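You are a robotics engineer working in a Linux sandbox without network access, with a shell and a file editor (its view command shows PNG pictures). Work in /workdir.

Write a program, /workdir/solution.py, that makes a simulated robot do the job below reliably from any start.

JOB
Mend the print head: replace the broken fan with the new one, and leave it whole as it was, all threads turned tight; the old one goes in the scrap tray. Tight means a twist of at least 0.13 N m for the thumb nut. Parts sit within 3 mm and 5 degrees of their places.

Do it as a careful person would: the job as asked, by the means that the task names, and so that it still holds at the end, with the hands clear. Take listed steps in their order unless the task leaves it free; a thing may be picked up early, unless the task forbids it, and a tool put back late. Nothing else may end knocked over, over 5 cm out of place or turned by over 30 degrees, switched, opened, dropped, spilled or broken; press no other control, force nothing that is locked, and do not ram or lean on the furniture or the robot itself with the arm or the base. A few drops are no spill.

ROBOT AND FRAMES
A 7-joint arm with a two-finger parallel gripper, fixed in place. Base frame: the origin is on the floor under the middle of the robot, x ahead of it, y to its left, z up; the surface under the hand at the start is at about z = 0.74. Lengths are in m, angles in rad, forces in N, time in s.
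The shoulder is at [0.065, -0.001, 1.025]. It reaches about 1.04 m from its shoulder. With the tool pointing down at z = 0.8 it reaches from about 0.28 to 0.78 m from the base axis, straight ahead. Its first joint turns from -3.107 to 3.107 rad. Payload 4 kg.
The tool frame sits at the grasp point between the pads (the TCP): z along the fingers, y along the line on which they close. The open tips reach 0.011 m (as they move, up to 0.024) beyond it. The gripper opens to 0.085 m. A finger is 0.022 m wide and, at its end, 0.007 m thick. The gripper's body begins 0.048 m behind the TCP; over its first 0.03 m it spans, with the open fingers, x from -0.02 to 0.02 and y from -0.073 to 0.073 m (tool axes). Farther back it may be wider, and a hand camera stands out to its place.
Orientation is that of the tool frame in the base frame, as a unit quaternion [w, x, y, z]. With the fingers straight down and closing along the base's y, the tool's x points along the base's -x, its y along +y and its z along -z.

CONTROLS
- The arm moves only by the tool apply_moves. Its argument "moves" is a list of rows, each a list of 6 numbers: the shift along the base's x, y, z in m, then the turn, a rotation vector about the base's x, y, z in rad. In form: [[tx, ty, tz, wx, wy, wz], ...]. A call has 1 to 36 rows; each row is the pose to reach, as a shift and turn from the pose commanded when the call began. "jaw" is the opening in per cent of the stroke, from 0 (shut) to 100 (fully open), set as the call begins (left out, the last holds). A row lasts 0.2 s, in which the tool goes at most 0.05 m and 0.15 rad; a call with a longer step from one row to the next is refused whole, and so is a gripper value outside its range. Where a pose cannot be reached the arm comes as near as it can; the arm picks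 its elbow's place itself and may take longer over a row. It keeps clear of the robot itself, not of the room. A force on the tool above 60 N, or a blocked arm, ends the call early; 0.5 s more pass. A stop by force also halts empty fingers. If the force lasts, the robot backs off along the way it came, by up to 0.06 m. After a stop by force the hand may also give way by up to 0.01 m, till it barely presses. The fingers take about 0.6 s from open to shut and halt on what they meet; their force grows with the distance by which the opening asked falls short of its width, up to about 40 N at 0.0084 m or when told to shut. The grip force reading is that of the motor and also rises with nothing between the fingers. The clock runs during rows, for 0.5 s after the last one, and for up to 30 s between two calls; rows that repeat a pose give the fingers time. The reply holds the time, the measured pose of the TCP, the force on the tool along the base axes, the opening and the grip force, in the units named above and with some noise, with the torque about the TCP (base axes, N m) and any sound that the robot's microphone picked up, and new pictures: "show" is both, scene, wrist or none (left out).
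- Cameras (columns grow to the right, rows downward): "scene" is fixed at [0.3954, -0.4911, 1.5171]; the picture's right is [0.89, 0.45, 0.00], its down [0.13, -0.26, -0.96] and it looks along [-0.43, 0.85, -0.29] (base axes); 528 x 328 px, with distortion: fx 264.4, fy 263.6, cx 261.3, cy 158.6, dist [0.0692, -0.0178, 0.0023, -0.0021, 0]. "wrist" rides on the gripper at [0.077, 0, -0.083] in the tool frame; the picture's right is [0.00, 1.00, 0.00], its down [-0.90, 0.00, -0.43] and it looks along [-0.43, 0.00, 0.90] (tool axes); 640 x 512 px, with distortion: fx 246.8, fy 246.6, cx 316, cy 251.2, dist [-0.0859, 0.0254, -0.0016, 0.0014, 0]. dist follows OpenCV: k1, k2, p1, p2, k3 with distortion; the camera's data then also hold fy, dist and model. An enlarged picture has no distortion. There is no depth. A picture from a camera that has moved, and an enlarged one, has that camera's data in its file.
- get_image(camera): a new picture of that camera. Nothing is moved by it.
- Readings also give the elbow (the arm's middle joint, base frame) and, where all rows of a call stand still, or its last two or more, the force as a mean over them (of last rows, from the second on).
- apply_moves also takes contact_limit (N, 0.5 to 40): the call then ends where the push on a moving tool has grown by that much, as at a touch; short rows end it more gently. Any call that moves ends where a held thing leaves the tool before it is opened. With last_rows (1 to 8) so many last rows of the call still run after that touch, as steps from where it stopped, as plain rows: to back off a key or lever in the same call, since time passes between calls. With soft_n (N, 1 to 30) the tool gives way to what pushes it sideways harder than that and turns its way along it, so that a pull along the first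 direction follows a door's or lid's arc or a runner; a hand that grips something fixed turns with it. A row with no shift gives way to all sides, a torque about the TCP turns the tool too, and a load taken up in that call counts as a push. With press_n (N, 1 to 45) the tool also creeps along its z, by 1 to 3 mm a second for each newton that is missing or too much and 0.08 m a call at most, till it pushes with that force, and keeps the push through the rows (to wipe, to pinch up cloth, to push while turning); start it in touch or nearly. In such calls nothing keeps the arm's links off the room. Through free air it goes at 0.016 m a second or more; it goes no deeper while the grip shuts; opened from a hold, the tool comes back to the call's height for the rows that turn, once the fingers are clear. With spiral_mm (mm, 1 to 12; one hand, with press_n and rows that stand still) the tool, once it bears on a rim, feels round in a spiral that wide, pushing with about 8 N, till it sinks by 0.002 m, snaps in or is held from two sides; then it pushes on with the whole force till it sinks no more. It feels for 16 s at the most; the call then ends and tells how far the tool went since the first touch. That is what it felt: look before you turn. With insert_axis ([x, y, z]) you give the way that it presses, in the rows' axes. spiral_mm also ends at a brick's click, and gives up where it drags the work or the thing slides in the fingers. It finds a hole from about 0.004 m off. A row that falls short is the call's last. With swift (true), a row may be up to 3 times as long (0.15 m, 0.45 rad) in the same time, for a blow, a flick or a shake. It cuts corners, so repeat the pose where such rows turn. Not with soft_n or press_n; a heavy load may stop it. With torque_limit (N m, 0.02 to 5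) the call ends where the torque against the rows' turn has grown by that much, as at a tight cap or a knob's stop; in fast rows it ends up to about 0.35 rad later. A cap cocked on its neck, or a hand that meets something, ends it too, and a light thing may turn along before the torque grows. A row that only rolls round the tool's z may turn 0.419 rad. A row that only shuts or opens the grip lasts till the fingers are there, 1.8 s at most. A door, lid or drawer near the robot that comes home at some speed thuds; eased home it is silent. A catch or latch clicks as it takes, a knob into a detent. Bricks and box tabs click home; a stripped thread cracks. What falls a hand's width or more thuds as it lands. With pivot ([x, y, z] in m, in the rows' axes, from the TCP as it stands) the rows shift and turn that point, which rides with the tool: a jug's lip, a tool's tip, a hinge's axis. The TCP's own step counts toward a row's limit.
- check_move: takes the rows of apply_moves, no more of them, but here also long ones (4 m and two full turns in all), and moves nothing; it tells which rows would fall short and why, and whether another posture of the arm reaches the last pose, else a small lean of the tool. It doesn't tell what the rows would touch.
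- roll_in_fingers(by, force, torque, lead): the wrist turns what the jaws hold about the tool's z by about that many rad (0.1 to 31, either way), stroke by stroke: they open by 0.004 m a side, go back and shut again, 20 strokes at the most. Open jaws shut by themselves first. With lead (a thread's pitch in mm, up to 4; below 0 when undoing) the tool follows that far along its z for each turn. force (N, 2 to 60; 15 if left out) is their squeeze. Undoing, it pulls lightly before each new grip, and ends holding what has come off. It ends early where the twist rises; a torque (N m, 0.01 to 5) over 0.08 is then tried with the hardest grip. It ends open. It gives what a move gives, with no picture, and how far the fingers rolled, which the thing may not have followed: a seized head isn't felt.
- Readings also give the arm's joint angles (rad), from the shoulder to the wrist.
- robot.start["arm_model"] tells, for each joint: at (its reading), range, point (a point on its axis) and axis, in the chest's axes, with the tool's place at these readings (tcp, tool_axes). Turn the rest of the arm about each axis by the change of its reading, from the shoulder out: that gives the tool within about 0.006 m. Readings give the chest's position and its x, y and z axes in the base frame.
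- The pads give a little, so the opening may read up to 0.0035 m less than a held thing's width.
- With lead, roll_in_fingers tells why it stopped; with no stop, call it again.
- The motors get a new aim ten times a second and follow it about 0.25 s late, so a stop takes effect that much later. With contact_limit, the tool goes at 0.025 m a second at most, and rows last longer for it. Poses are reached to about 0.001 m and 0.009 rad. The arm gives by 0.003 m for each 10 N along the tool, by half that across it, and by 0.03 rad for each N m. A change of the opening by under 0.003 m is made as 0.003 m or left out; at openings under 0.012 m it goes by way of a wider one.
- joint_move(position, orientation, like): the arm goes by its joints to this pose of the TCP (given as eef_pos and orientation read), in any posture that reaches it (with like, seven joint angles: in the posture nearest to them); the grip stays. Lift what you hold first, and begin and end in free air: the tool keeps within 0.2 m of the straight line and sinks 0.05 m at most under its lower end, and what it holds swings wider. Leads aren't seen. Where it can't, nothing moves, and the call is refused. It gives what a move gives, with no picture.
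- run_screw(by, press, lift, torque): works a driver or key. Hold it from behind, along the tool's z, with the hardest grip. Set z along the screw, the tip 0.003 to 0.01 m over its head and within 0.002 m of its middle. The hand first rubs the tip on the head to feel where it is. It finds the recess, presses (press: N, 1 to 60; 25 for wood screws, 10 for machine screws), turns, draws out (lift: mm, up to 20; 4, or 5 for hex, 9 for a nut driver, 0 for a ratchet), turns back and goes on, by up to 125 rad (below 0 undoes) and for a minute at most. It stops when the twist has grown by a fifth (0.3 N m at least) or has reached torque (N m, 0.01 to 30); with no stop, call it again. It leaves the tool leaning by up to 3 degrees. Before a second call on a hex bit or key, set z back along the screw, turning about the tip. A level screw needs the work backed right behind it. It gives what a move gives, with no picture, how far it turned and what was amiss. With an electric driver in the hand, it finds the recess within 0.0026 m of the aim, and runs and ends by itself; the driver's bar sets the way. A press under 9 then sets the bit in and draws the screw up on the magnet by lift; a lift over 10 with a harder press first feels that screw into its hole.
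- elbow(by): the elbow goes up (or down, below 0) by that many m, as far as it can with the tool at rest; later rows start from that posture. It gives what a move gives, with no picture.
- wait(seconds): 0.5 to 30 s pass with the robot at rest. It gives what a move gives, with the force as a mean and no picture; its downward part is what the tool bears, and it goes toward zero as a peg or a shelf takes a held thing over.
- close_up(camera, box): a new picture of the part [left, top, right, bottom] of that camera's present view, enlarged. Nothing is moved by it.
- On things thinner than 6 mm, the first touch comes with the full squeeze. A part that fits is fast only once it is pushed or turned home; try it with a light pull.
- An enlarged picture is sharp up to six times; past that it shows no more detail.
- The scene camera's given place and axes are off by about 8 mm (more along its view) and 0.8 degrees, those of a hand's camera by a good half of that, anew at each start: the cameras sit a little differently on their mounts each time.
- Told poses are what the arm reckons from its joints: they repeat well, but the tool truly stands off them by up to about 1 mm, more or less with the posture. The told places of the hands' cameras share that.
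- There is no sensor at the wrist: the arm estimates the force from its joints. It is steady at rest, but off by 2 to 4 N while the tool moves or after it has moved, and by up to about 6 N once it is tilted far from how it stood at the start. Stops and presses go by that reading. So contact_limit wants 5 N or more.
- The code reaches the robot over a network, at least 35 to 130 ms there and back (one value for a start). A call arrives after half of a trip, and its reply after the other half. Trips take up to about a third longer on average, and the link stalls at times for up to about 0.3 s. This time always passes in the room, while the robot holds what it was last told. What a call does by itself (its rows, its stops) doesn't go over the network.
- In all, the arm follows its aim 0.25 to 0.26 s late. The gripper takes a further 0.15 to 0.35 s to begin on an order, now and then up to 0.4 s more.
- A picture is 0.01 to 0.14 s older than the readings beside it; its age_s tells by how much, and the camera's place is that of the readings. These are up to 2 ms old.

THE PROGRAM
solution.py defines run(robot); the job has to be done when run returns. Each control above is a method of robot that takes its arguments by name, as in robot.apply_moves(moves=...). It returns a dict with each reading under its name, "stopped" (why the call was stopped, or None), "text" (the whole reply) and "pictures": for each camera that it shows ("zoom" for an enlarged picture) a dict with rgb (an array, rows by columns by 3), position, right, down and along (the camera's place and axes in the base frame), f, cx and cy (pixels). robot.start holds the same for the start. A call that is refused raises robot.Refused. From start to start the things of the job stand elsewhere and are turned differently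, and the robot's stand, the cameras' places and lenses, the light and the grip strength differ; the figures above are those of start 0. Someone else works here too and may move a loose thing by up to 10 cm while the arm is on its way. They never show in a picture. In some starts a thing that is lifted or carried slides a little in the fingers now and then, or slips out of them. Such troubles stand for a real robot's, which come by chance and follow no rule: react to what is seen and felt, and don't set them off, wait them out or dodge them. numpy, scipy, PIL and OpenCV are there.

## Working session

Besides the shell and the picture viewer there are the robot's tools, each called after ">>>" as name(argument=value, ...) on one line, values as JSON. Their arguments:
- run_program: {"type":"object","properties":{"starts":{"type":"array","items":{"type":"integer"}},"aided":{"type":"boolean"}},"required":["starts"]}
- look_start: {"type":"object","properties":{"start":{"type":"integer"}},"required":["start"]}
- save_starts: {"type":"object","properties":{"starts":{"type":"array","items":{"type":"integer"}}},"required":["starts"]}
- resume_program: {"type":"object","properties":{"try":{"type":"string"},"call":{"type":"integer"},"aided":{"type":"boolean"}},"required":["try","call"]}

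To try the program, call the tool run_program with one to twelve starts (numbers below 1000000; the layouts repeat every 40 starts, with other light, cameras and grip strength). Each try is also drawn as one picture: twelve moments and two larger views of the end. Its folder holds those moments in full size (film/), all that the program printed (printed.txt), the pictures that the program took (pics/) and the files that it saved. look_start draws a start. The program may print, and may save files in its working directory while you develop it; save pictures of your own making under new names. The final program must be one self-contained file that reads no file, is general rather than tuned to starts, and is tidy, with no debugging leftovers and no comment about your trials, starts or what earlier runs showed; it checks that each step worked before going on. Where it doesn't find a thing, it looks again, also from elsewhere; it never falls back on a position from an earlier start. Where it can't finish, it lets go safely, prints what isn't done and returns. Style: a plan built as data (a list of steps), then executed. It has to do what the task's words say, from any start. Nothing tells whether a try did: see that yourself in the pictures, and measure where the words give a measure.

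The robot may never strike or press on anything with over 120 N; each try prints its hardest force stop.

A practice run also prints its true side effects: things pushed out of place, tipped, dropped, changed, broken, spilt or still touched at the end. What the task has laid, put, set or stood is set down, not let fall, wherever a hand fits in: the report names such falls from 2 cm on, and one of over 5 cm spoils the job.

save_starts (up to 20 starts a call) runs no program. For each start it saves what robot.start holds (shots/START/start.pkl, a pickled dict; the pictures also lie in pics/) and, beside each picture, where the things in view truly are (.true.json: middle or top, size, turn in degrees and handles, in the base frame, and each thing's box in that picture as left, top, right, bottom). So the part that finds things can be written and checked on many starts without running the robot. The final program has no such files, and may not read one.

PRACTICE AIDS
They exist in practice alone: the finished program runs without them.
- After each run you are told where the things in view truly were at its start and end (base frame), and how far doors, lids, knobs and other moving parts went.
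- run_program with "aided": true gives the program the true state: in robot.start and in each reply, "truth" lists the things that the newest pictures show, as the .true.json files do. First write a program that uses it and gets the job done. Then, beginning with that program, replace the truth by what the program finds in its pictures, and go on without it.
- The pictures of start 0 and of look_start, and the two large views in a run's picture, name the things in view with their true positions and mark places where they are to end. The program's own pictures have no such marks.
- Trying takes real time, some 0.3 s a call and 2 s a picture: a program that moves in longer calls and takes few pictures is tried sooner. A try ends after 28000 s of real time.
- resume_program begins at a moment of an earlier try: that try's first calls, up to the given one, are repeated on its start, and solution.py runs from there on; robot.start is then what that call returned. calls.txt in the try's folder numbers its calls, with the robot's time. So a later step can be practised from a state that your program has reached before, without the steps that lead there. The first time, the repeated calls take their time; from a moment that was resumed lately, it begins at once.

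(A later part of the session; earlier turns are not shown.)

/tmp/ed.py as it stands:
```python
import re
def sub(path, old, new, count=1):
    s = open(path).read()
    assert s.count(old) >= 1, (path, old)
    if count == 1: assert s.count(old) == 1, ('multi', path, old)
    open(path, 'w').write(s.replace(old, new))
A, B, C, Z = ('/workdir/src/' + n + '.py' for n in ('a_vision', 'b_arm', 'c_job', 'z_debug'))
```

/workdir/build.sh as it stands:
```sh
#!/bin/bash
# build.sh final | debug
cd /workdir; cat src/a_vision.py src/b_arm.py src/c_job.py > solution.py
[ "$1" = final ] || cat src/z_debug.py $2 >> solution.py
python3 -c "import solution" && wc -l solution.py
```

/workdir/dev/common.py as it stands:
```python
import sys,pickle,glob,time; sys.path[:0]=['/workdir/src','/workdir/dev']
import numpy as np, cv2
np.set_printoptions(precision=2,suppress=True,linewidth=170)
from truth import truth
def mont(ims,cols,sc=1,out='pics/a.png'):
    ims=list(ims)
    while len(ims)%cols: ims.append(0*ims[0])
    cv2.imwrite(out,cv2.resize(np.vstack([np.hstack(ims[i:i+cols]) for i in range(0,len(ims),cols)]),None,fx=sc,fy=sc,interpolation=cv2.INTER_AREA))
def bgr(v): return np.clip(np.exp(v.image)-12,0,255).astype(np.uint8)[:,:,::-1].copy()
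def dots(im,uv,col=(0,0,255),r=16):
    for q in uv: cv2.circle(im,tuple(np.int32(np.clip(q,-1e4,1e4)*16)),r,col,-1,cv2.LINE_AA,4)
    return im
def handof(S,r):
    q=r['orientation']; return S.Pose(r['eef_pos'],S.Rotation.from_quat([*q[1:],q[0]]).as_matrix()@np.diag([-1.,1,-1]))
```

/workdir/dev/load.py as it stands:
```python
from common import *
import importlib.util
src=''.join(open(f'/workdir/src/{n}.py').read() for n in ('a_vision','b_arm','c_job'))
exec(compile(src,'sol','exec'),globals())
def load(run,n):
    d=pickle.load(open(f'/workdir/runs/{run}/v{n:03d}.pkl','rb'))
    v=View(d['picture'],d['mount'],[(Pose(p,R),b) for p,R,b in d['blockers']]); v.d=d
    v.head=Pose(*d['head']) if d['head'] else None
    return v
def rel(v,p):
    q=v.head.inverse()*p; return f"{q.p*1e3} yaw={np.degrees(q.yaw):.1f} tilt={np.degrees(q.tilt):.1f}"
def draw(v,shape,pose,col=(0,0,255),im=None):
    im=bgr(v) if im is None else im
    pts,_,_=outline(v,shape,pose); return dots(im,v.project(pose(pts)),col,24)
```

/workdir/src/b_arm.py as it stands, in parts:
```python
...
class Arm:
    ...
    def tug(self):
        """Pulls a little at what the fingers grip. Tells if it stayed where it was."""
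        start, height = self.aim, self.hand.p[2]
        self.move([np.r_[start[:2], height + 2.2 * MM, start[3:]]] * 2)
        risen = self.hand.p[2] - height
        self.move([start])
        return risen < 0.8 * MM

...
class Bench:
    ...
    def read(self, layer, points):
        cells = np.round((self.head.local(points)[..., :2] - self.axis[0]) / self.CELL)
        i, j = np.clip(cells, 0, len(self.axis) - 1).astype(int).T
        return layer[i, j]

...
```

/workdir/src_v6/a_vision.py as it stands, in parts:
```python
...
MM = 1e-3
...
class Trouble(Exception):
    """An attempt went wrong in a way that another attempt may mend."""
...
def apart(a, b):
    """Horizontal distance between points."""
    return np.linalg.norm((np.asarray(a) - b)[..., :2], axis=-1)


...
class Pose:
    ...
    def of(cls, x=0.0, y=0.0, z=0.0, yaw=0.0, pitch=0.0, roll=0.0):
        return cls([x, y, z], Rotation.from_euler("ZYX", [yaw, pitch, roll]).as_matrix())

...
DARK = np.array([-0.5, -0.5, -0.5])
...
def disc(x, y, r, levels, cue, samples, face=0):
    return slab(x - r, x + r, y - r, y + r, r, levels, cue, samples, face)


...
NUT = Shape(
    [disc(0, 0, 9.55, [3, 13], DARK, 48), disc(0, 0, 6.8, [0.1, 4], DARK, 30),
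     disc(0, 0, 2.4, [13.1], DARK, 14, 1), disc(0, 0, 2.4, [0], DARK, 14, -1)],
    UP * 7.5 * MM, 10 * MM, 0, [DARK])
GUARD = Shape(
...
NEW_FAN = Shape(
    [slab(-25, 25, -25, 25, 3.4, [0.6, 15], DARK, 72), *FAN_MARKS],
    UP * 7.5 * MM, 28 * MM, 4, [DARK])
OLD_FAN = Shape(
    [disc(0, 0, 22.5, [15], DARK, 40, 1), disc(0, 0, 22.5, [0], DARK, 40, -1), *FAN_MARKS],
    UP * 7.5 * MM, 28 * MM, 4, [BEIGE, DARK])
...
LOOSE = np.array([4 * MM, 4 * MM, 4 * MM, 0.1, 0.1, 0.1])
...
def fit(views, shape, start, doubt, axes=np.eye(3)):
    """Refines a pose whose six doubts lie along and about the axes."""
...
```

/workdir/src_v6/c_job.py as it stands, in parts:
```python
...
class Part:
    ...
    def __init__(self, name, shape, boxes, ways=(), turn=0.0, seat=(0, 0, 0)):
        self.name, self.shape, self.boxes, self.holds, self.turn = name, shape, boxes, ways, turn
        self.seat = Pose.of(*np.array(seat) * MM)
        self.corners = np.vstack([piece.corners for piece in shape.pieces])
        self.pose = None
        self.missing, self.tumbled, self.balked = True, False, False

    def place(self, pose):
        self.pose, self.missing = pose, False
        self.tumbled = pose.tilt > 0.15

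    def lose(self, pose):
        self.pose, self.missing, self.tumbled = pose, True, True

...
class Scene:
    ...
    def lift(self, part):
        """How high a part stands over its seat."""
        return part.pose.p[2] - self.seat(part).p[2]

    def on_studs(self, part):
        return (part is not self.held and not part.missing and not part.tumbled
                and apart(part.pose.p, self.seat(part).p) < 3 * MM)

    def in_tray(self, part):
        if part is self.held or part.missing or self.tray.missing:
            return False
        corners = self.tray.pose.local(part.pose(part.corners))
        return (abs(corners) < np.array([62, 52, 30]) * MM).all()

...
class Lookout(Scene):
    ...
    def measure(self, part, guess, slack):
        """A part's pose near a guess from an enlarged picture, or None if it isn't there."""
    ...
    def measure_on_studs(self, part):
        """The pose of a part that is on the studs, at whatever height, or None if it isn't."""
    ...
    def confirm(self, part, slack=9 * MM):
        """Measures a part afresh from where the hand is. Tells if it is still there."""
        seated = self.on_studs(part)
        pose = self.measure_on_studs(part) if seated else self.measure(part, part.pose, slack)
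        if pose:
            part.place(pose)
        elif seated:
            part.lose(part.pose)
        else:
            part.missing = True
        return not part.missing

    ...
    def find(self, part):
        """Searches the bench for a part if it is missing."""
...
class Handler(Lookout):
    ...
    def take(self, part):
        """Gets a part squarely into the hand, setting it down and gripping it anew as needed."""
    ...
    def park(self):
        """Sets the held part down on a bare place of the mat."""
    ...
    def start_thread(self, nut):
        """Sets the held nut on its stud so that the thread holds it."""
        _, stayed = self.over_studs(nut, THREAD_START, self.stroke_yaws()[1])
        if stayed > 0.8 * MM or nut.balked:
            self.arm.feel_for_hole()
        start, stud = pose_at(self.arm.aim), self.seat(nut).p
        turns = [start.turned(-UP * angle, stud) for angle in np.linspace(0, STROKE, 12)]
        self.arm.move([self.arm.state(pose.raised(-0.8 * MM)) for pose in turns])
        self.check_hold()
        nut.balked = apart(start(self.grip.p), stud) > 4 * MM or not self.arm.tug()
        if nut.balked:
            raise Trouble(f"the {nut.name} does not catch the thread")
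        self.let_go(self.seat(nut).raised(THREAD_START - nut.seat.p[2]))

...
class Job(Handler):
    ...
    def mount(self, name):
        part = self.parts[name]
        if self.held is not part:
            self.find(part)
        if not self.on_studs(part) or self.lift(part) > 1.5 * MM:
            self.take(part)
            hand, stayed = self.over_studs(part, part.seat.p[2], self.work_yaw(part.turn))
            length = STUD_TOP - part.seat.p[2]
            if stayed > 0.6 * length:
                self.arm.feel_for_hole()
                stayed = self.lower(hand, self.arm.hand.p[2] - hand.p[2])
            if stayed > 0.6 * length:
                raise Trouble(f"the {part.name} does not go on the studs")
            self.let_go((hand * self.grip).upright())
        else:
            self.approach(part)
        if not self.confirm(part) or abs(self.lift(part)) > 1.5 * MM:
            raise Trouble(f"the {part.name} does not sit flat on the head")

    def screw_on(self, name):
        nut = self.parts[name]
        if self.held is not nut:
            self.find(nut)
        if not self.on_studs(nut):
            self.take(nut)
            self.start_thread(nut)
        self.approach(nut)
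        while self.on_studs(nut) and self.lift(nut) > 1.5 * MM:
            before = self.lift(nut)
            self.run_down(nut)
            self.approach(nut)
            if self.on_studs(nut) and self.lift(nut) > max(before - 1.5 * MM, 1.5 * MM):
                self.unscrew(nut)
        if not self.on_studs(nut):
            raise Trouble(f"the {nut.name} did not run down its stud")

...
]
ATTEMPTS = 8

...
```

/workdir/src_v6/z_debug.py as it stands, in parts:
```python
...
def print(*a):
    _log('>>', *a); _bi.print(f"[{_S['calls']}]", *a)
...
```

```bash
cd /workdir && nproc && cat > dev/t41.py <<'E'
import sys,re; sys.path.insert(0,'dev')
import load as L
from load import *
from multiprocessing import Pool
ev=[]
for f in sorted(glob.glob('runs/*/log.txt')):
    run=f.split('/')[1]
    for l in open(f):
        m=re.search(r'examine \[([\d, ]+)\] NUT share=([\d.]+) merit=(-?\d+).*tilt=([\d.]+) centre=\[([^\]]+)\]',l)
        if m and float(m[2])>0.7 and (float(m[4])<20 or float(m[4])>160):
            ns=[int(x) for x in m[1].split(',')]
            if all(glob.glob(f'runs/{run}/v{n:03d}.pkl') for n in ns): ev.append((run,ns,float(m[4]),np.array(m[5].split(),float)))
def variants():
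    out=[NUT]
    for r,cue in ((6.3,-DARK),(6.6,-DARK),(6.9,DARK)):
        out.append(NUT._replace(pieces=NUT.pieces+[disc(0,0,r,[0],cue,24,-1)]))
    return out
def one(e):
    run,ns,tilt,c=e
    try: vs=[load(run,n) for n in ns]
    except Exception as x: return None
    c=vs[0].head(c*MM); row=[]
    for sh in variants():
        z=c[2]+(MM if tilt>90 else -MM)
        up=Pose.of(*c[:2],z-6.5*MM); dn=Pose.of(*c[:2],z+6.5*MM,0,np.pi)
        a,b=(fit(vs,sh,p,LOOSE) for p in (up,dn))
        row.append(f"{a.merit:4.0f}({np.degrees(a.pose.tilt):3.0f}) {b.merit:4.0f}({180-np.degrees(b.pose.tilt):3.0f})")
    return f"{run} {ns[0]:3d} {tilt:5.0f} | "+" | ".join(row)
with Pool(8) as p:
    for r in p.map(one,ev):
        if r: print(r)
E
python3 dev/t41.py
```

```text
2
020_start2  24     1 |   61(  2)   21(  5) |   61(  2)   -7(  4) |   61(  2)   -7(  2) |   61(  2)   -6(  2)
020_start36  25     1 |  106(  0)   88(  2) |  106(  0)   53(  2) |  106(  0)   59(  3) |  106(  0)   59(  2)
022_start1  25     0 |  103(  0)   82(  2) |  103(  0)   59(  2) |  103(  0)   56(  6) |  103(  0)   55(  2)
022_start1  37     1 |  102(  1)   77(  3) |  102(  1)   48(  5) |  102(  1)   51(  6) |  102(  1)   53(  7)
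022_start3  24     1 |  106(  1)   72(  9) |  106(  1)   47(  8) |  106(  1)   47(  8) |  106(  1)   56(  9)
022_start5  21     2 |   92(  1)   70(  2) |   92(  1)   62(  2) |   92(  1)   64(  2) |   92(  1)   57(  3)
022_start7  20     1 |   98(  1)   84(  2) |   98(  1)   59(  1) |   98(  1)   57(  2) |   98(  1)   57(  2)
022_start7  34     1 |  110(  0)   92(  2) |  110(  0)   62(  2) |  110(  0)   63(  2) |  110(  0)   64(  2)
024_start1  16     1 |  112(  0)   88(  1) |  112(  0)   59(  1) |  112(  0)   60(  1) |  112(  0)   60(  0)
024_start1  27     1 |  105(  1)   82(  3) |  105(  1)   53(  3) |  105(  1)   50(  3) |  105(  1)   56(  3)
024_start5  16     1 |   83(  1)   65(  3) |   83(  1)   56(  2) |   83(  1)   58(  4) |   83(  1)   46(  2)
024_start5  86     0 |  102(  1)   88(  1) |  102(  1)   71(  1) |  102(  1)   68(  1) |  102(  1)   72(  0)
024_start6  29     1 |   86(  2)   75(  2) |   86(  2)   45(  3) |   86(  2)   37(  5) |   86(  2)   47(  2)
024_start6  41     4 |   79(  2)   67(  2) |   79(  2)   31(  3) |   79(  2)   39(  3) |   79(  2)   38(  3)
024_start6  90     3 |   70(  1)   59(  4) |   70(  1)   36(  3) |   70(  1)   38(  6) |   70(  1)   34(  5)
024_start6 106   178 |   68( 11)   76(  3) |   68( 11)   95(  4) |   68( 11)   98(  4) |   68( 11)   79(  3)
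024_start6 132     1 |   89(  1)   78(  2) |   89(  1)   44(  3) |   89(  1)   44(  4) |   89(  1)   46(  2)
024_start6 143     1 |   93(  1)   58(  7) |   93(  1)   33(  7) |   93(  1)   28(  6) |   93(  1)   35(  5)
024_start7  20     0 |   94(  1)   72(  4) |   94(  1)   40(  7) |   94(  1)   40(  7) |   94(  1)   45(  1)
024_start7  59     2 |   89(  1)   81(  6) |   89(  1)   55(  6) |   89(  1)   58(  7) |   89(  1)   60(  7)
024_start7 114     1 |  102(  0)   85(  1) |  102(  0)   58(  1) |  102(  0)   54(  0) |  102(  0)   54(  0)
024_start7 125   180 |   84(  7)   98(  0) |   84(  7)  132(  0) |   84(  7)  128(  0) |   84(  7)  110(  0)
024_start7 135   178 |   86(  2)   93(  2) |   86(  2)  143(  0) |   86(  2)  142(  1) |   86(  2)  124(  0)
024_start7 161     1 |   99(  1)   85(  0) |   99(  1)   55(  0) |   99(  1)   56(  1) |   99(  1)   56(  0)
024_start7 237     1 |  108(  1)   87(  1) |  108(  1)   59(  1) |  108(  1)   61(  1) |  108(  1)   59(  1)
024_start7 289     1 |   87(  1)   87(  7) |   87(  1)   56(  7) |   87(  1)   54(  7) |   87(  1)   58(  8)
028_start0  22     0 |  102(  1)   75(  4) |  102(  1)   46(  4) |  102(  1)   50(  2) |  102(  1)   53(  6)
028_start11  18     1 |  111(  1)   90(  2) |  111(  1)   61(  2) |  111(  1)   58(  2) |  111(  1)   63(  2)
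028_start11  28     1 |  107(  1)   87(  3) |  107(  1)   58(  3) |  107(  1)   59(  3) |  107(  1)   54(  3)
028_start12  16     1 |  104(  0)   72(  3) |  104(  0)   47(  3) |  104(  0)   48(  2) |  104(  0)   47(  2)
028_start18  16     1 |   98(  1)   89(  1) |   98(  1)   67(  1) |   98(  1)   62(  1) |   98(  1)   65(  1)
028_start18  30     1 |   93(  1)   78(  2) |   93(  1)   56(  2) |   93(  1)   58(  2) |   93(  1)   53(  2)
028_start20  16     1 |   90(  1)   72(  1) |   90(  1)   45(  1) |   90(  1)   47(  1) |   90(  1)   47(  1)
028_start20  30     0 |   94(  1)   63(  6) |   94(  1)   34(  5) |   94(  1)   34(  6) |   94(  1)   46(  8)
028_start22  29     0 |  112(  0)   87(  1) |  112(  0)   56(  1) |  112(  0)   56(  1) |  112(  0)   58(  1)
028_start23  17   179 |   90(  3)  102(  1) |   90(  3)  143(  1) |   90(  3)  142(  1) |   90(  3)  119(  1)
028_start4  44     1 |   86(  1)   73(  3) |   86(  1)   43(  3) |   86(  1)   41(  3) |   86(  1)   44(  4)
030_start12 234     0 |  104(  0)   78(  2) |  104(  0)   49(  2) |  104(  0)   49(  2) |  104(  0)   51(  4)
030_start26  18     0 |  110(  0)   90(  1) |  110(  0)   65(  2) |  110(  0)   63(  1) |  110(  0)   64(  2)
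030_start27  18     0 |  108(  0)   84(  2) |  108(  0)   55(  2) |  108(  0)   53(  2) |  108(  0)   56(  2)
030_start27  28     0 |  108(  0)   79(  2) |  108(  0)   50(  2) |  108(  0)   48(  2) |  108(  0)   48(  2)
030_start29  16     0 |   64(  1)   62(  7) |   64(  1)   45(  7) |   64(  1)   50(  7) |   64(  1)   43(  2)
030_start30  40     1 |  111(  0)   92(  2) |  111(  0)   67(  2) |  111(  0)   67(  2) |  111(  0)   64(  2)
030_start30  50     1 |   75(  1)   57(  8) |   75(  1)   30(  8) |   75(  1)   29(  7) |   75(  1)   25(  8)
030_start31  18     1 |   98(  0)   78(  4) |   98(  0)   49(  4) |   98(  0)   48(  4) |   98(  0)   53(  4)
031_start12  42     0 |   85(  0)   65(  2) |   85(  0)   39(  2) |   85(  0)   36(  2) |   85(  0)   34(  3)
031_start23  61     2 |   87(  1)   74(  5) |   87(  1)   46(  6) |   87(  1)   44(  6) |   87(  1)   46(  6)
031_start26  18     1 |  105(  0)   87(  2) |  105(  0)   62(  2) |  105(  0)   61(  2) |  105(  0)   61(  2)
031_start31  18     1 |   96(  0)   72(  2) |   96(  0)   43(  2) |   96(  0)   43(  2) |   96(  0)   47(  2)
031_start31  62   179 |   76(  7)   91(  1) |   76(  7)  114(  1) |   76(  7)  123(  2) |   76(  7)   96(  1)
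035_start48  22     7 |   84(  7)   78(  1) |   84(  7)  123(  1) |   84(  7)  119(  2) |   84(  7)   92(  1)
035_start48  65    17 |   63(  5)   70(  1) |   63(  5)  113(  1) |   63(  5)  111(  2) |   63(  5)   99(  1)
035_start48  89     1 |  109(  0)   87(  2) |  109(  0)   55(  3) |  109(  0)   54(  2) |  109(  0)   59(  2)
```

```bash
cd /workdir && python3 - <<'E'
exec(open('/tmp/ed.py').read())
sub(A, """     disc(0, 0, 2.4, [13.1], DARK, 14, 1), disc(0, 0, 2.4, [0], DARK, 14, -1)],
""", """     disc(0, 0, 2.4, [13.1], DARK, 14, 1), disc(0, 0, 2.4, [0], DARK, 14, -1),
     disc(0, 0, 6.3, [0], -DARK, 24, -1)],
""")
sub(C, """        self.pose = None
        self.missing, self.tumbled, self.balked = True, False, False
""", """        self.pose, self.missing, self.tumbled = None, True, False
        self.balks = 0
""")
sub(C, """        if stayed > 0.8 * MM or nut.balked:""", """        if stayed > 0.8 * MM or nut.balks:""")
sub(C, """        nut.balked = apart(start(self.grip.p), stud) > 4 * MM or not self.arm.tug()
        if nut.balked:
            raise Trouble(f"the {nut.name} does not catch the thread")
""", """        if apart(start(self.grip.p), stud) > 4 * MM or not self.arm.tug():
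            nut.balks += 1
            raise Trouble(f"the {nut.name} does not catch the thread")
""")
sub(C, """        nut = self.parts[name]
        if self.held is not nut:
            self.find(nut)
        if not self.on_studs(nut):
""", """        nut = self.parts[name]
        if self.held is nut and nut.balks % 3 == 2:
            # A nut that keeps balking is set down and looked over: it may be the wrong way up.
            self.park()
            nut.lose(nut.pose)
        if self.held is not nut:
            self.find(nut)
        if not self.on_studs(nut):
""")
sub(C, "ATTEMPTS = 8", "ATTEMPTS = 10")
E
grep -n "balk" src/*.py; python3 dev/brief.py runs/035_start46 245 285 | cut -c1-200; cat src/b_arm.py
```

```text
src/c_job.py:51:        self.balks = 0
src/c_job.py:669:        if stayed > 0.8 * MM or nut.balks:
src/c_job.py:676:            nut.balks += 1
src/c_job.py:769:        if self.held is nut and nut.balks % 3 == 2:
src/c_job.py:770:            # A nut that keeps balking is set down and looked over: it may be the wrong way up.
 #245 502s n=14 d=[115.4 -246.4 75.2] -> [1.2 0.6 107.7] w=50.0 F=[-1.0, -1.4, -2.5] Tz=0.02 j3=-0.1 j5=0.1 j6=1.0 j7=-0.0 
 fit v036 NEW_FAN share=0.96 [0.4 -0. 84.7] yaw=89.4 tilt=0.5 in hand [0.5 -0.7 -23. ] tilt=0.2 (was [0.5 -0.7 -22.8])
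 fit v036 NEW_FAN share=0.96 [0.4 -0. 84.7] yaw=89.4 tilt=0.5 in hand [0.5 -0.7 -23. ] tilt=0.2 (was [0.5 -0.7 -22.8])
 fit v036 NEW_FAN share=0.95 [0.4 0.1 84.9] yaw=89.4 tilt=0.4 in hand [0.3 -0.8 -22.9] tilt=0.1 (was [0.5 -0.7 -22.8])
 #247 503s n=3 d=[-0.2 -0. -7.9] {cl: 12} -> [0.7 0.2 99.3] w=50.0 F=[-0.8, -1.7, -2.9] Tz=0.14 j3=-0.1 j5=0.1 j6=1.0 j7=0.0 
 #248 507s n=14 d=[0. 0. -36.7] {cl: 6} -> [0.9 0.3 66.7] w=50.0 F=[-1.5, -0.9, -1.2] Tz=0.27 j3=-0.1 j5=0.1 j6=0.9 j7=-0.0 STOP14 the force on the tool changed by as much 
 #249 508s n=2 d=[0. 0. 0.] {jaw: 68.235} -> [1. 0.2 66.7] w=58.7 F=[-1.3, -0.9, -1.5] Tz=0.26 j3=-0.1 j5=0.1 j6=0.9 j7=-0.0 
 #250 510s n=5 d=[0. -0.1 48. ] -> [0.4 0.3 114.5] w=58.7 F=[-0.1, -2.6, -2.7] Tz=0.05 j3=-0.1 j5=0.1 j6=1.0 j7=0.0 
 fit v037 NEW_FAN share=0.93 [0.2 -0.2 43.4] yaw=90.0 tilt=0.1
== put the fan guard back (t=510, call 251)
 grasp guard w=14 yaw-easy=-0.94 pitch=-0.00 roll=-0.00 part tilt=0.00
 #252 512s n=8 d=[-43.4 148.2 -37.3] {jaw: np.float64(26.471)} -> [-135.8 73.8 76.8] w=22.8 F=[0.0, -1.4, -1.6] Tz=0.15 j3=0.1 j5=-0.1 j6=1.1 j7=-0.9 
 fit v038 GUARD share=0.83 [-135.6 74.4 0.1] yaw=-0.1 tilt=0.0
 fit v038 GUARD share=0.83 [-135.6 74.4 0.1] yaw=-0.1 tilt=0.0
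 #254 514s n=7 d=[0.2 -0. -27.8] {cl: 12} -> [-135.2 74.1 49.5] w=22.8 F=[0.4, -1.5, -1.5] Tz=0.16 j3=0.1 j5=-0.1 j6=1.1 j7=-0.9 
 #255 516s n=5 d=[0. 0. -20.] {cl: 8} -> [-135.2 73.8 29.3] w=22.8 F=[-0.6, -2.3, -2.7] Tz=0.12 j3=0.1 j5=-0.1 j6=1.0 j7=-0.9 
 #256 517s n=2 d=[0. 0. 0.] {jaw: 0.0} -> [-135.2 73.8 29.5] w=14.4 F=[-0.6, -2.3, -2.5] Tz=0.12 j3=0.1 j5=-0.1 j6=1.0 j7=-0.9 
 #257 519s n=2 d=[0. 0. 0.] {jaw: 21.647} -> [-135.2 73.8 29.5] w=18.4 F=[-0.7, -2.5, -2.6] Tz=0.12 j3=0.1 j5=-0.1 j6=1.0 j7=-0.9 
 #258 520s n=2 d=[0. 0. 0.] {jaw: 0.0} -> [-135.2 73.9 29.5] w=14.4 F=[-0.6, -2.3, -2.7] Tz=0.13 j3=0.1 j5=-0.1 j6=1.0 j7=-0.9 
 #259 522s n=4 d=[0. 0. 10.] {cl: 20} -> [-135.3 73.9 39.4] w=14.4 F=[-0.4, -2.0, -2.2] Tz=0.06 j3=0.1 j5=-0.1 j6=1.0 j7=-0.9 
 #260 524s n=9 d=[42.6 -148.7 74.7] -> [0.9 -0.8 114.1] w=14.4 F=[-0.3, 0.9, -3.2] Tz=0.16 j3=0.1 j5=-0.0 j6=1.0 j7=-0.7 
 fit v039 GUARD share=0.79 [-0.2 -0.6 85.2] yaw=-0.2 tilt=2.5 in hand [0.7 -0.8 -29. ] tilt=2.5 (was [-0. -0.5 -29.4])
 fit v039 GUARD share=0.79 [-0.4 -0.9 84.5] yaw=-0.3 tilt=1.9 in hand [1. -0.8 -29.6] tilt=1.9 (was [-0. -0.5 -29.4])
 fit v039 GUARD share=0.82 [-0.8 -1.4 83.5] yaw=-0.3 tilt=1.1 in hand [1.7 -0.7 -30.7] tilt=1.1 (was [-0. -0.5 -29.4])
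 #262 525s n=3 d=[1.9 -0.1 -8.5] {cl: 12} -> [2. 1. 105.5] w=14.4 F=[-1.0, 0.5, -2.4] Tz=0.12 j3=0.0 j5=-0.1 j6=1.0 j7=-0.6 
 #263 528s n=9 d=[0. 0. -21.7] {cl: 6} -> [1.9 0.4 89.5] w=14.4 F=[-1.2, -1.8, -1.0] Tz=0.12 j3=0.0 j5=-0.1 j6=1.0 j7=-0.6 STOP8 the force on the tool changed by as much a 
 #264 529s n=2 d=[0. 0. 0.] {jaw: np.float64(26.471)} -> [1.9 0.3 89.6] w=22.4 F=[-1.2, -1.7, -1.2] Tz=0.12 j3=0.0 j5=-0.1 j6=1.0 j7=-0.6 
 #265 530s n=5 d=[2. -0.5 48. ] -> [3.7 2.1 137.9] w=22.4 F=[-2.1, -2.3, -1.1] Tz=0.02 j3=0.0 j5=-0.1 j6=1.1 j7=-0.6 
 fit v040 GUARD share=0.88 [-1.1 -1.1 57.4] yaw=-1.4 tilt=1.2
>> put the fan guard back: the guard does not sit flat on the head
 #267 532s n=6 d=[0.8 -0.2 20. ] {cl: 15} -> [4.6 2.1 158. ] w=22.4 F=[-1.8, -1.6, -2.0] Tz=0.05 j3=0.0 j5=-0.1 j6=1.2 j7=-0.6 
 #268 533s n=2 d=[-6.5 0.8 -23. ] {jaw: np.float64(26.471)} -> [-0.5 -1.6 135.1] w=22.4 F=[-0.9, -2.0, -1.4] Tz=0.14 j3=0.1 j5=-0.0 j6=1.1 j7=-0.7 
 fit v041 GUARD share=0.94 [-1.1 -0.9 57.6] yaw=-1.4 tilt=1.1
 fit v042 GUARD share=0.92 [-1.1 -0.9 57.7] yaw=-1.4 tilt=1.1
== screw on the front thumb nut (t=533, call 270)
 grasp front nut w=19 yaw-easy=-1.06 pitch=0.00 roll=-0.00 part tilt=0.00
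 #271 536s n=6 d=[-82.2 84.7 -60.8] {jaw: np.float64(32.235)} -> [-118.8 -0.3 74.1] w=27.2 F=[-1.6, -1.2, -3.1] Tz=0.03 j3=0.1 j5=-0.1 j6=0.9 j7=-1.0 
 fit v043 NUT share=1.00 [-119. 0.1 0.3] yaw=-140.6 tilt=0.0
 fit v043 NUT share=1.00 [-119. 0.1 0.3] yaw=-140.7 tilt=0.0
 #273 538s n=7 d=[-0. -0.1 -27.9] {cl: 12} -> [-118.8 -0.5 45.5] w=27.2 F=[-0.4, -1.1, -2.5] Tz=0.2 j3=0.1 j5=-0.1 j6=0.9 j7=-1.0 
 #274 539s n=5 d=[0. -0. -20.] {cl: 8} -> [-118.5 0.1 25.8] w=27.2 F=[-0.4, -1.8, -1.8] Tz=0.29 j3=0.1 j5=-0.1 j6=0.8 j7=-1.0 
 #275 541s n=2 d=[0. 0. 0.] {jaw: 0.0} -> [-118.5 0.1 25.8] w=19.6 F=[-0.3, -1.6, -1.7] Tz=0.3 j3=0.1 j5=-0.1 j6=0.8 j7=-1.0 
 #276 542s n=2 d=[0. 0. 0.] {jaw: 27.765} -> [-118.5 0.1 25.8] w=23.2 F=[-0.3, -1.7, -1.6] Tz=0.29 j3=0.1 j5=-0.1 j6=0.8 j7=-1.0 
 #277 544s n=2 d=[0. 0. 0.] {jaw: 0.0} -> [-118.5 0.1 25.9] w=19.6 F=[-0.3, -1.8, -1.5] Tz=0.29 j3=0.1 j5=-0.1 j6=0.8 j7=-1.0 
 #278 545s n=4 d=[0. 0. 10.] {cl: 20} -> [-118.7 -0.4 36.1] w=19.6 F=[-0.3, -2.5, -2.5] Tz=0.03 j3=0.1 j5=-0.1 j6=0.8 j7=-1.0 
 #279 548s n=12 d=[56.2 -83.9 74.4] -> [-19. -19.9 110.6] w=19.6 F=[-0.1, -1.9, -2.2] Tz=0.04 j3=-0.1 j5=0.1 j6=0.9 j7=-0.1 
 fit v044 NUT share=1.00 [-19.6 -20.4 84.1] yaw=-94.9 tilt=1.2 in hand [0.6 -0.5 -26.5] tilt=1.2 (was [0.4 -0.4 -25.6])
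 fit v044 NUT share=1.00 [-19.6 -20.4 84.1] yaw=-94.9 tilt=1.2 in hand [0.6 -0.5 -26.5] tilt=1.2 (was [0.4 -0.4 -25.6])
 fit v044 NUT share=1.00 [-19.4 -19.1 85.4] yaw=-94.3 tilt=1.7 in hand [-0.7 -0.5 -25.2] tilt=1.7 (was [0.4 -0.4 -25.6])
 #281 550s n=3 d=[0.6 0.3 -7.2] {cl: 12} -> [-18.8 -19.2 103.4] w=19.6 F=[-0.3, -2.4, -2.2] Tz=0.11 j3=-0.2 j5=0.1 j6=1.0 j7=-0.1 
 #282 550s n=2 d=[-0.1 0.2 -0.1] {cl: 12} -> [-18.8 -19.2 103.4] w=19.6 F=[-0.2, -2.3, -2.1] Tz=0.11 j3=-0.2 j5=0.1 j6=1.0 j7=-0.1 
 #283 551s n=2 d=[-0.1 0.2 -0.1] {cl: 12} -> [-18.8 -19.2 103.4] w=19.6 F=[-0.2, -2.3, -2.1] Tz=0.11 j3=-0.2 j5=0.1 j6=1.0 j7=-0.1 
 #284 552s n=2 d=[-0.1 0.2 -0.1] {cl: 12} -> [-19.8 -18.6 103.4] w=19.6 F=[-0.1, -2.4, -3.0] Tz=0.1 j3=-0.1 j5=0.1 j6=1.0 j7=-0.1 
 #285 554s n=6 d=[0. 0. -13.4] {cl: 6} -> [-20. -18.6 95.8] w=19.6 F=[0.0, -2.7, -2.4] Tz=0.14 j3=-0.1 j5=0.1 j6=0.9 j7=-0.1 STOP6 the force on the tool changed by as much a 


# ------------------------------------------------------------------ motion

HOVER = 48 * MM


def pose_at(state):
    """The pose of a state: x, y, z, a yaw, and then a lean about the base's x and y."""
    return Pose(state[:3], rotation([*state[4:], 0]) @ rotation(UP * state[3]))


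class Arm:
    """Moves the hand through states and keeps track of the commanded one."""

    def __init__(self, robot):
        self.robot = robot
        self.model = {name: np.array(value) for name, value in robot.start["arm_model"].items()}
        self.chest = robot.start["chest position"]
        shoulder, elbow, wrist = self.model["point"][[1, 3, 5]]
        self.shoulder = shoulder + self.chest
        self.links = np.linalg.norm([elbow - shoulder, wrist - elbow], axis=1)
        self.span = self.links.sum() - 0.02
        self.length = np.linalg.norm(self.model["tcp"] - wrist)
        self.adopt(robot.start)

    @property
    def hand(self):
        w, x, y, z = self.reading["orientation"]
        tool = Rotation.from_quat([x, y, z, w]).as_matrix()
        return Pose(self.reading["eef_pos"], tool * [-1, 1, -1])

    @property
    def width(self):
        return self.reading["grip_width"]

    @property
    def joints(self):
        return self.reading["joint angles"]

    def adopt(self, reading):
        """Takes the measured pose of a reading for the commanded one."""
        self.reading = reading
        hand = self.hand
        self.aim = self.state(hand, self.easy_yaw(hand.p) + self.joints[6])

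    def easy_yaw(self, point):
        """The hand's yaw at which the last joint is in the middle of its range."""
        x, y, _ = point - self.shoulder
        return np.arctan2(y, x) - np.pi

    def state(self, pose, yaw_near=None):
        lean = np.cross(UP, pose.R[:, 2]) / np.sinc(pose.tilt / np.pi)
        yaw_near = self.easy_yaw(pose.p) if yaw_near is None else yaw_near
        return np.r_[pose.p, nearest(pose.turned(-lean, pose.p).yaw, yaw_near), lean[:2]]

    def posture(self, pose):
        """For a pose with the elbow up: the arm's stretch; whether the wrist is well off its
        stops and off the straight position, in which it would flip; the last joint's angle."""
        wrist = pose(UP * self.length)
        (upper, fore), stretch = self.links, np.linalg.norm(wrist - self.shoulder)
        sag = np.arccos(min((fore ** 2 + stretch ** 2 - upper ** 2) / (2 * fore * stretch), 1))
        slope = np.arccos((self.shoulder - wrist)[2] / stretch)
        R = Pose.of(yaw=self.easy_yaw(wrist), pitch=slope - sag).R.T @ pose.R
        supple = abs(np.arctan2(R[1, 2], -R[0, 2])) < 2.0 and np.cos(2.0) < R[2, 2] < np.cos(0.22)
        return stretch, supple, np.arctan2(-R[2, 1], R[2, 0])

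    def reaches(self, pose):
        """Whether the hand gets to a pose and can back off from it."""
        for place in (pose, pose.backed(HOVER)):
            stretch, supple, twist = self.posture(place)
            turn = self.state(place)[3] - self.easy_yaw(place.p)
            if not (0.34 < stretch < self.span and supple
                    and abs(nearest(twist, turn)) < 2.6 and abs(turn) < 2.9):
                return False
        return True

    def eased(self, state):
        """A state with no more of its lean than the wrist can follow."""
        for share in np.linspace(1, 0, 21):
            result = np.r_[state[:4], state[4:] * share]
            if self.posture(pose_at(result))[1]:
                break
        return result

    def leaned(self, pose, pivot):
        """The pose, leaned about a point toward the robot as far as the arm's reach needs."""
        axis = np.cross(pose.p - self.shoulder, UP)
        for angle in np.arange(0, 0.8, 0.02):
            result = pose.turned(axis / np.linalg.norm(axis) * angle, pivot)
            if self.posture(result)[0] < self.span:
                return result
        raise Trouble("a place is out of reach")

    def send(self, states, opening=None, **options):
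        """Runs one row for each state. Returns why the call was stopped, or None."""
        origin = pose_at(self.aim)
        rows = []
        for pose in map(pose_at, states):
            turn = Rotation.from_matrix(pose.R @ origin.R.T).as_rotvec()
            rows.append(np.r_[pose.p - origin.p, turn].round(6).tolist())
        if opening is not None:
            options["jaw"] = min(100.0, opening / 0.085 * 100)
        self.reading = self.robot.apply_moves(moves=rows, **options)
        self.aim = np.array(states[-1])
        if self.reading["stopped"]:
            self.adopt(self.reading)
        return self.reading["stopped"]

    def move(self, states, opening=None, **options):
        """Runs rows that nothing should hinder. Returns how far off the last the hand is."""
        stopped = self.send(states, opening, **options)
        error = self.state(self.hand, self.aim[3]) - self.aim
        if stopped or np.linalg.norm(error[:3]) > 8 * MM or abs(error[3:]).max() > 0.08:
            self.adopt(self.reading)
            raise Trouble(stopped or "the arm fell short")
        return error

    def fly(self, waypoints, step=0.04, **options):
        """Goes through free air from state to state, then trims the commanded one."""
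        states, last = [], self.aim
        for goal in waypoints:
            change = goal - last
            turn = abs(change[3]) + np.linalg.norm(change[4:])
            rows = max(np.linalg.norm(change[:3]) / step, turn / 0.14)
            if rows > 1e-3:
                states += list(np.linspace(last, goal, int(np.ceil(rows)) + 1)[1:])
                last = goal
        states.append(last)
        calls = int(np.ceil(max(len(states) / 36, np.ptp(states, axis=0)[3:].sum() / 2.4)))
        for part in np.array_split(states, calls):
            error = self.move(part, **options)
        self.aim = self.aim + error * (0.8 if np.linalg.norm(error[:3]) > 1.2 * MM else 0.4)

    def shift(self, vector):
        self.fly([self.aim + np.r_[vector, 0, 0, 0]], step=0.015)

    def settle(self, pose):
        """Goes to a nearby pose as exactly as the joints allow."""
        for _ in range(4):
            self.fly([self.state(pose, self.aim[3])], step=0.005, contact_limit=12)
            if apart(self.hand.p, pose.p) < 0.4 * MM and abs(self.hand.p[2] - pose.p[2]) < 0.8 * MM:
                break

    def feel(self, shift, force, step=0.004):
        """Moves slowly until the shift is made or something resists. Tells if it did."""
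        start, length = self.aim, np.linalg.norm(shift)
        way = np.r_[shift, 0, 0, 0] / length
        states = np.linspace(start, start + way * length, int(np.ceil(length / step)) + 1)
        stopped = self.send([*states[1:], states[-1]], contact_limit=force) or ""
        if "left the tool" in stopped:
            raise Trouble(stopped)
        gone = (self.hand.p - start[:3]) @ way[:3]
        lagging = not stopped and gone < length - 2.5 * MM
        if lagging:
            stopped = self.send([start + way * gone], contact_limit=force) or ""
        if "row's line" in stopped:
            self.aim = start + way * gone
        return lagging or bool(stopped)

    def jaw(self, opening):
        self.send([self.aim] * 2, opening)

    def tug(self):
        """Pulls a little at what the fingers grip. Tells if it stayed where it was."""
        start, height = self.aim, self.hand.p[2]
        self.move([np.r_[start[:2], height + 2.2 * MM, start[3:]]] * 2)
        risen = self.hand.p[2] - height
        self.move([start])
        return risen < 0.8 * MM

    def feel_for_hole(self):
        self.adopt(self.robot.apply_moves(moves=[[0] * 6] * 3, press_n=6, spiral_mm=3))

    def keep_elbow_up(self):
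        if abs(self.joints[2]) > 0.45:
            self.adopt(self.robot.elbow(by=0.4))

    def swing(self, joints):
        """Goes by the joints to a nearby posture."""
        model = self.model
        tool = Pose(model["tcp"], model["tool_axes"].T)
        for k in reversed(range(len(joints))):
            tool = tool.turned(model["axis"][k] * (joints[k] - model["at"][k]), model["point"][k])
        x, y, z, w = Rotation.from_matrix(tool.R).as_quat().tolist()
        self.adopt(self.robot.joint_move(position=(tool.p + self.chest).tolist(),
                                         orientation=[w, x, y, z], like=joints.tolist()))

    def unflip(self):
        """If the wrist has flipped over, turns it back in free air."""
        if self.joints[5] > 0:
            return
        bearing = min(self.easy_yaw(self.hand.p) + np.pi, 1.0)
        free = np.r_[self.shoulder[:2], BENCH_HEIGHT + 0.33] + 0.45 * direction(bearing)
        self.fly([self.aim + [0, 0, 0.1, 0, 0, 0]])
        self.fly([np.r_[free, self.aim[3] - self.joints[6] / 2, 0, 0]])
        if self.joints[5] < 0:
            for joints in np.linspace(self.joints, [bearing, 0.3, 0, 1.4, 0, 1.4, 0], 16)[1:]:
                self.swing(joints)


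class Eye:
    """The wrist camera with the correction of its mount."""

    def __init__(self, robot, arm):
        self.robot, self.arm = robot, arm
        self.mount = np.zeros(6)
        self.first = View(robot.start["pictures"]["wrist"], self.mount, [])
        self.first_hand = arm.hand

    def view(self, picture, blockers):
        hand = (self.arm.hand, hand_boxes(self.arm.width))
        return View(picture, self.mount, [hand, *blockers])

    def wide(self, blockers=()):
        return self.view(self.robot.get_image(camera="wrist")["pictures"]["wrist"], blockers)

    def zoom(self, point, radius, blockers=()):
        """An enlarged picture of what lies within a radius of a point."""
        as_at_first = self.first_hand(self.arm.hand.local(point))
        size = self.first.size
        half = size / 2 * np.clip(2.2 * radius * self.first.scale(as_at_first) / size[1], 0.17, 1)
        middle = np.clip(self.first.project(as_at_first), half, size - half)
        box = [int(edge) for edge in np.r_[middle - half, middle + half]]
        return self.view(self.robot.close_up(camera="wrist", box=box)["pictures"]["zoom"], blockers)

    def calibrate(self, sightings, head):
        """Fits the mount and the head's pose to pairs (told camera, head as the camera saw it)."""
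        marks = np.array([[20, 20, 70], [-20, -20, 70], [0, 0, 20]]) * MM
        level = Pose.of(*head.p[:2], BENCH_HEIGHT, head.yaw)
        doubts = np.array([6, 6, 6, 12, 12, 12, 50, 50, 2, 2, 2, 100])

        def misses(x):
            truth = level.nudged(x[6:] * MM)(marks)
            return np.array([(told.nudged(x[:6] * MM) * seen)(marks) - truth
                             for told, seen in sightings]).ravel() / MM

        x = least_squares(lambda x: np.r_[misses(x) / 0.4, x / doubts], np.zeros(12)).x
        self.mount = x[:6] * MM
        return level.nudged(x[6:] * MM), abs(misses(x)).max() * MM


class Bench:
    """A plan of the bench round the head, made from wide pictures.

    Its layers tell how far a place is from anything but bare mat (room), from the mat's
    rim (inland), and from what may stand beside or behind the mat (headway).
    """

    CELL = 0.004

    def __init__(self, head, views, shoulder):
        self.head = head
        self.axis = spread(0.7, self.CELL)
        local = grid(self.axis, self.axis)
        self.points = head(local)
        off_board = np.max(abs(local - HEAD.centre)[:, :2] - [0.075, 0.083], axis=1)
        border = (off_board > 0.02) & (off_board < 0.05)
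        self.mat = np.median(np.vstack([
            view.colours(view.project(self.points[border & view.sees(self.points)]))
            for view in views]), axis=0)
        bare = np.any([self.shows_mat(view, self.points) & view.sees(self.points)
                       for view in views], axis=0)
        square = (len(self.axis), -1)
        labels, _ = ndimage.label(ndimage.median_filter(bare.reshape(square), 3))
        counts = np.bincount(labels.ravel()[border], minlength=2)
        self.bare = labels == counts[1:].argmax() + 1
        land = ndimage.binary_fill_holes(self.bare | (off_board < 0.03).reshape(square))
        toward_robot = head.local(shoulder)[:2] / apart(shoulder, head.p)
        airy = np.any([ndimage.shift(land, k * toward_robot, order=0) for k in range(0, 100, 4)], 0)
        self.room, self.inland, self.headway = (self.depth(m) for m in (self.bare, land, airy))

    def depth(self, region):
        """How far each cell lies inside a region; negative outside it."""
        return (ndimage.distance_transform_edt(region)
                - ndimage.distance_transform_edt(~region)) * self.CELL

    def shows_mat(self, view, points):
        change = view.colours(view.project(points)) - self.mat
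        brightness = change.mean(1)
        hue = np.linalg.norm(change - brightness[:, None], axis=1)
        return (hue < 0.13) & (brightness > -0.7) & (brightness < 0.6)

    def read(self, layer, points):
        cells = np.round((self.head.local(points)[..., :2] - self.axis[0]) / self.CELL)
        i, j = np.clip(cells, 0, len(self.axis) - 1).astype(int).T
        return layer[i, j]

    def halves(self):
        """The middles of the two halves of the bare mat, the one with the head first."""
        points = self.points[self.bare.ravel()]
        order = np.argsort(apart(points, self.head.p))
        return [np.median(half, axis=0) for half in np.array_split(points[order], 2)]
```

```bash
cd /workdir && python3 - <<'E'
exec(open('/tmp/ed.py').read())
sub(C, """    def in_tray(self, part):
""", """    def seated(self, part):
        return self.on_studs(part) and -3 * MM < self.lift(part) < 1.5 * MM

    def in_tray(self, part):
""")
sub(C, """        seated = self.on_studs(part)
        pose = self.measure_on_studs(part) if seated else self.measure(part, part.pose, slack)
        if pose:
            part.place(pose)
        elif seated:
""", """        mounted = self.on_studs(part)
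        pose = self.measure_on_studs(part) if mounted else self.measure(part, part.pose, slack)
        if pose:
            part.place(pose)
        elif mounted:
""")
sub(C, """        if not self.confirm(part) or abs(self.lift(part)) > 1.5 * MM:
            raise Trouble(f"the {part.name} does not sit flat on the head")""", """        if not self.confirm(part) or not self.seated(part):
            raise Trouble(f"the {part.name} does not sit flat on the head")""")
sub(C, """        if not self.on_studs(part) or self.lift(part) > 1.5 * MM:
            self.take(part)""", """        if not self.seated(part):
            self.take(part)""")
sub(C, """            if not self.confirm(part) or abs(self.lift(part)) > 1.5 * MM:
                raise Failure""", """            if not self.confirm(part) or not self.seated(part):
                raise Failure""")
E
./build.sh debug; cat dev/leaf.py | head -20; ls pics | head -50
```

```text
1782 solution.py

def run(robot):
    _S.update(n=0, calls=0, job=None, t=0.0)
    job = Job(_Proxy(robot))
    job.find_head()
    c = np.array([0.52, 0.666, 0.873])
    p = np.array([0.37, 0.45, 1.0])
    job.travel(Pose.of(*p, job.arm.easy_yaw(p), 0.0))
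    job.travel(Pose.of(*p, job.arm.easy_yaw(p), 1.0))
    job.eye.wide()
    for k in (-1, 0, 1):
        job.eye.zoom(c + k * 0.12 * direction(np.radians(-37)), 0.11)
a.png
b.png
c.png
d.png
m0.png
m1.png
m2.png
m3.png
```

```bash
cd /workdir && ls runs | tr '\n' ' '; for d in runs/*; do n=$(wc -l < $d/calls.txt 2>/dev/null); if [ "$n" -lt 25 ]; then echo $d $n; fi; done
```

```text
002_start1 004_start0 005_start0 006_start0 007_start0 008_start0 009_start0 010_start0 011_start0 012_start0 013_start0 014_start2 014_start21 014_start33 014_start36 014_start5 014_start9 015_start11 015_start12 015_start13 015_start14 015_start15 015_start2 015_start5 015_start9 016_start13 016_start14 016_start2 016_start9 017_start5 018_start5 019_start2 019_start21 019_start33 019_start36 019_start7 019_start9 020_start10 020_start2 020_start24 020_start35 020_start36 020_start9 021_start10 022_start1 022_start3 022_start5 022_start6 022_start7 022_start8 023_start7 024_start1 024_start3 024_start5 024_start6 024_start7 024_start8 025_start16 025_start17 025_start21 025_start25 025_start32 025_start37 026_start17 027_start17 028_start0 028_start11 028_start12 028_start18 028_start20 028_start22 028_start23 028_start4 029_start23 029_start8 030_start12 030_start23 030_start26 030_start27 030_start28 030_start29 030_start30 030_start31 031_start12 031_start23 031_start26 031_start31 032_start31 033_start31 034_start31 035_start40 035_start41 035_start42 035_start43 035_start44 035_start45 035_start46 035_start47 035_start48 035_start49 035_start50 035_start51 runs/004_start0 21
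runs/026_start17 13
runs/027_start17 13bash: runs/002_start1/calls.txt: No such file or directory
bash: [: : integer expected
```

```bash
cd /workdir && python3 - <<'E'
import sys; sys.path.insert(0,'dev')
from load import *
fs=sorted(glob.glob('runs/027_start17/v*.pkl')); print(fs)
ims=[pickle.load(open(f,'rb'))['picture']['rgb'][:,:,::-1] for f in fs[-4:]]
print([i.shape for i in ims]); mont(ims,2)
E
```

```text
['runs/027_start17/v001.pkl', 'runs/027_start17/v002.pkl', 'runs/027_start17/v003.pkl', 'runs/027_start17/v004.pkl', 'runs/027_start17/v005.pkl', 'runs/027_start17/v006.pkl', 'runs/027_start17/v007.pkl']
[(512, 640, 3), (512, 640, 3), (512, 640, 3), (512, 640, 3)]
```

View /workdir/pics/a.png

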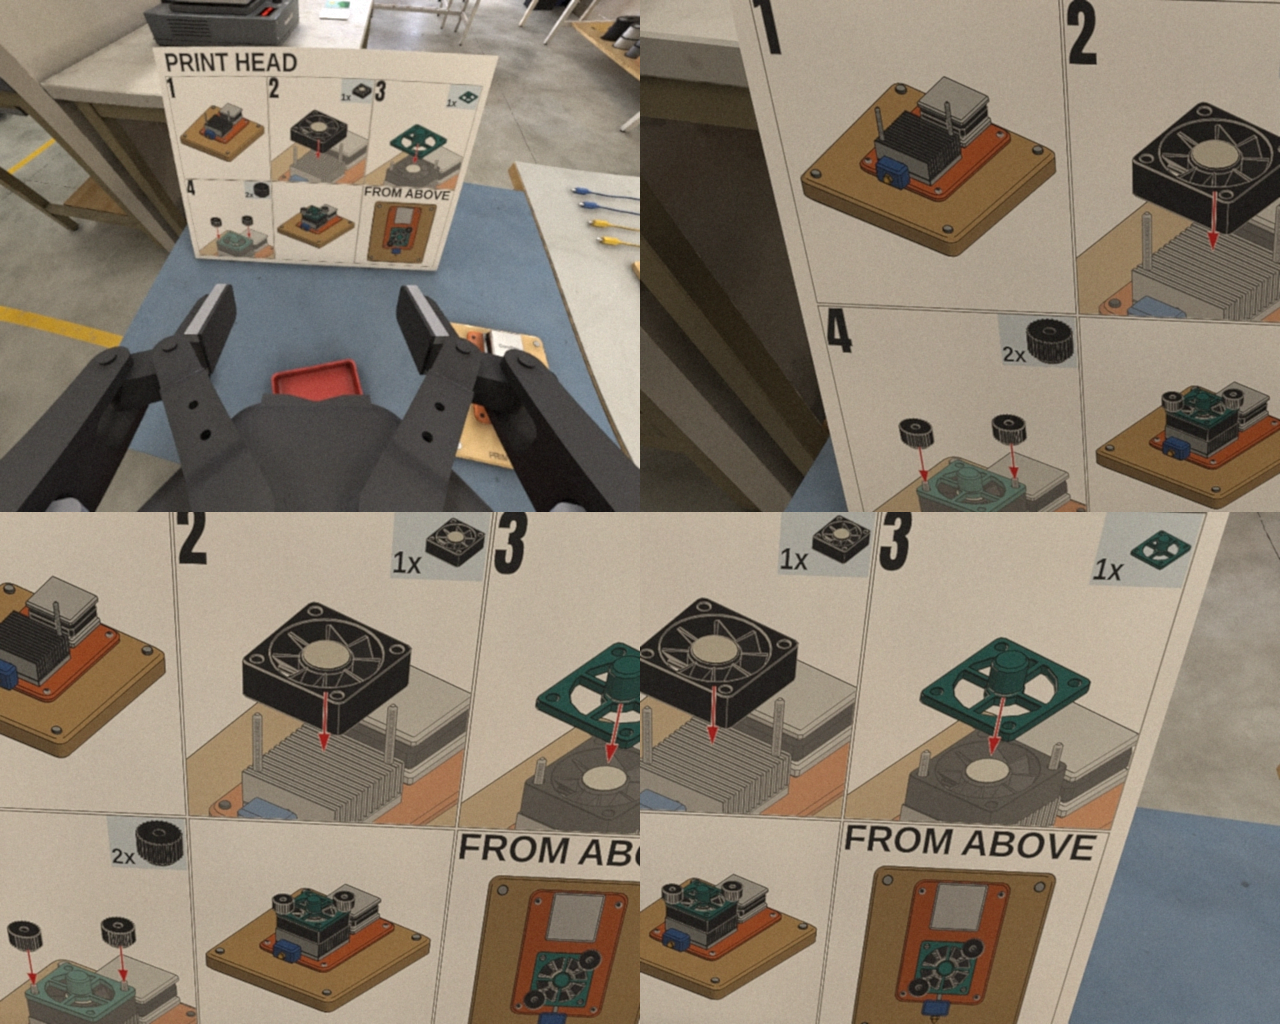

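```bash
cd /workdir && grep -h "NEW_FAN\|OLD_FAN" runs/035_start4[0-3]/log.txt | grep -v "in hand" | cut -c1-80 | awk '!s[$2 $3]++' | head -30; python3 - <<'E'
import sys,re; sys.path.insert(0,'dev')
from load import *
ims=[]
for run in ('035_start40','035_start42'):
    seen=[]
    for l in open(f'runs/{run}/log.txt'):
        m=re.search(r'fit v(\d+) (NEW_FAN|OLD_FAN)',l)
        if m and 'in hand' not in l and m[1] not in seen: seen.append(m[1])
    print(run,seen)
    for n in seen[1:5]:
        v=load(run,int(n)); im=np.clip((np.exp(v.image)-12)/255,0,1)**0.55*255
        ims.append(im.astype(np.uint8)[:,:,::-1].copy())
mont(ims,4)
E
cat $(ls shots/*/pics/*wrist*.true.json 2>/dev/null | head -1) | head -60
```

```text
    fit v012 NEW_FAN share=1.00 [-149.7  -64.     0. ] yaw=111.5 tilt=0.0
    fit v026 OLD_FAN share=0.96 [ 0.2  0.  43.9] yaw=0.0 tilt=0.1
    fit v030 OLD_FAN share=0.99 [-333.4   31.6    4. ] yaw=-68.7 tilt=0.0
    fit v031 NEW_FAN share=1.00 [-150.3  -64.    -0. ] yaw=111.5 tilt=0.1
    fit v033 NEW_FAN share=0.96 [ 0.1  0.4 43.9] yaw=89.9 tilt=0.1
    fit v048 OLD_FAN share=0.99 [-333.2   31.7    3.9] yaw=-68.7 tilt=0.1
035_start40 ['012', '026', '030', '031', '033', '048']
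035_start42 ['012', '026', '030', '031', '033', '048']
{"time_s": 0.0, "things": [{"name": "new fan", "centre": [0.258, 0.414, 0.747], "size": [0.05, 0.05, 0.015], "yaw": -24.0, "tilt": 0, "foot_top_z": [0.74, 0.755], "box": [284, 240, 320, 275]}, {"name": "fan guard", "centre": [0.41, 0.354, 0.807], "size": [0.051, 0.051, 0.016], "yaw": -45.0, "tilt": 0, "foot_top_z": [0.799, 0.815], "box": [252, 328, 289, 353]}, {"name": "thumb nut", "centre": [0.382, 0.354, 0.809], "size": [0.02, 0.019, 0.013], "yaw": -45.0, "tilt": 0, "foot_top_z": [0.803, 0.816], "box": [262, 329, 275, 341]}, {"name": "thumb nut", "centre": [0.438, 0.354, 0.809], "size": [0.02, 0.019, 0.013], "yaw": -45.0, "tilt": 0, "foot_top_z": [0.803, 0.816], "box": [265, 351, 277, 362]}, {"name": "broken fan", "centre": [0.41, 0.354, 0.791], "size": [0.05, 0.05, 0.015], "yaw": -45.0, "tilt": 0, "foot_top_z": [0.784, 0.799], "box": [253, 322, 290, 351]}, {"name": "scrap tray", "top": [0.195, 0.61, 0.744], "size": [0.116, 0.096], "yaw": -85.0}, {"name": "scrap tray", "centre": [0.195, 0.61, 0.754], "size": [0.13, 0.11, 0.028], "yaw": -85.0, "tilt": 0, "foot_top_z": [0.74, 0.768], "box": [376, 189, 464, 261]}]}
```

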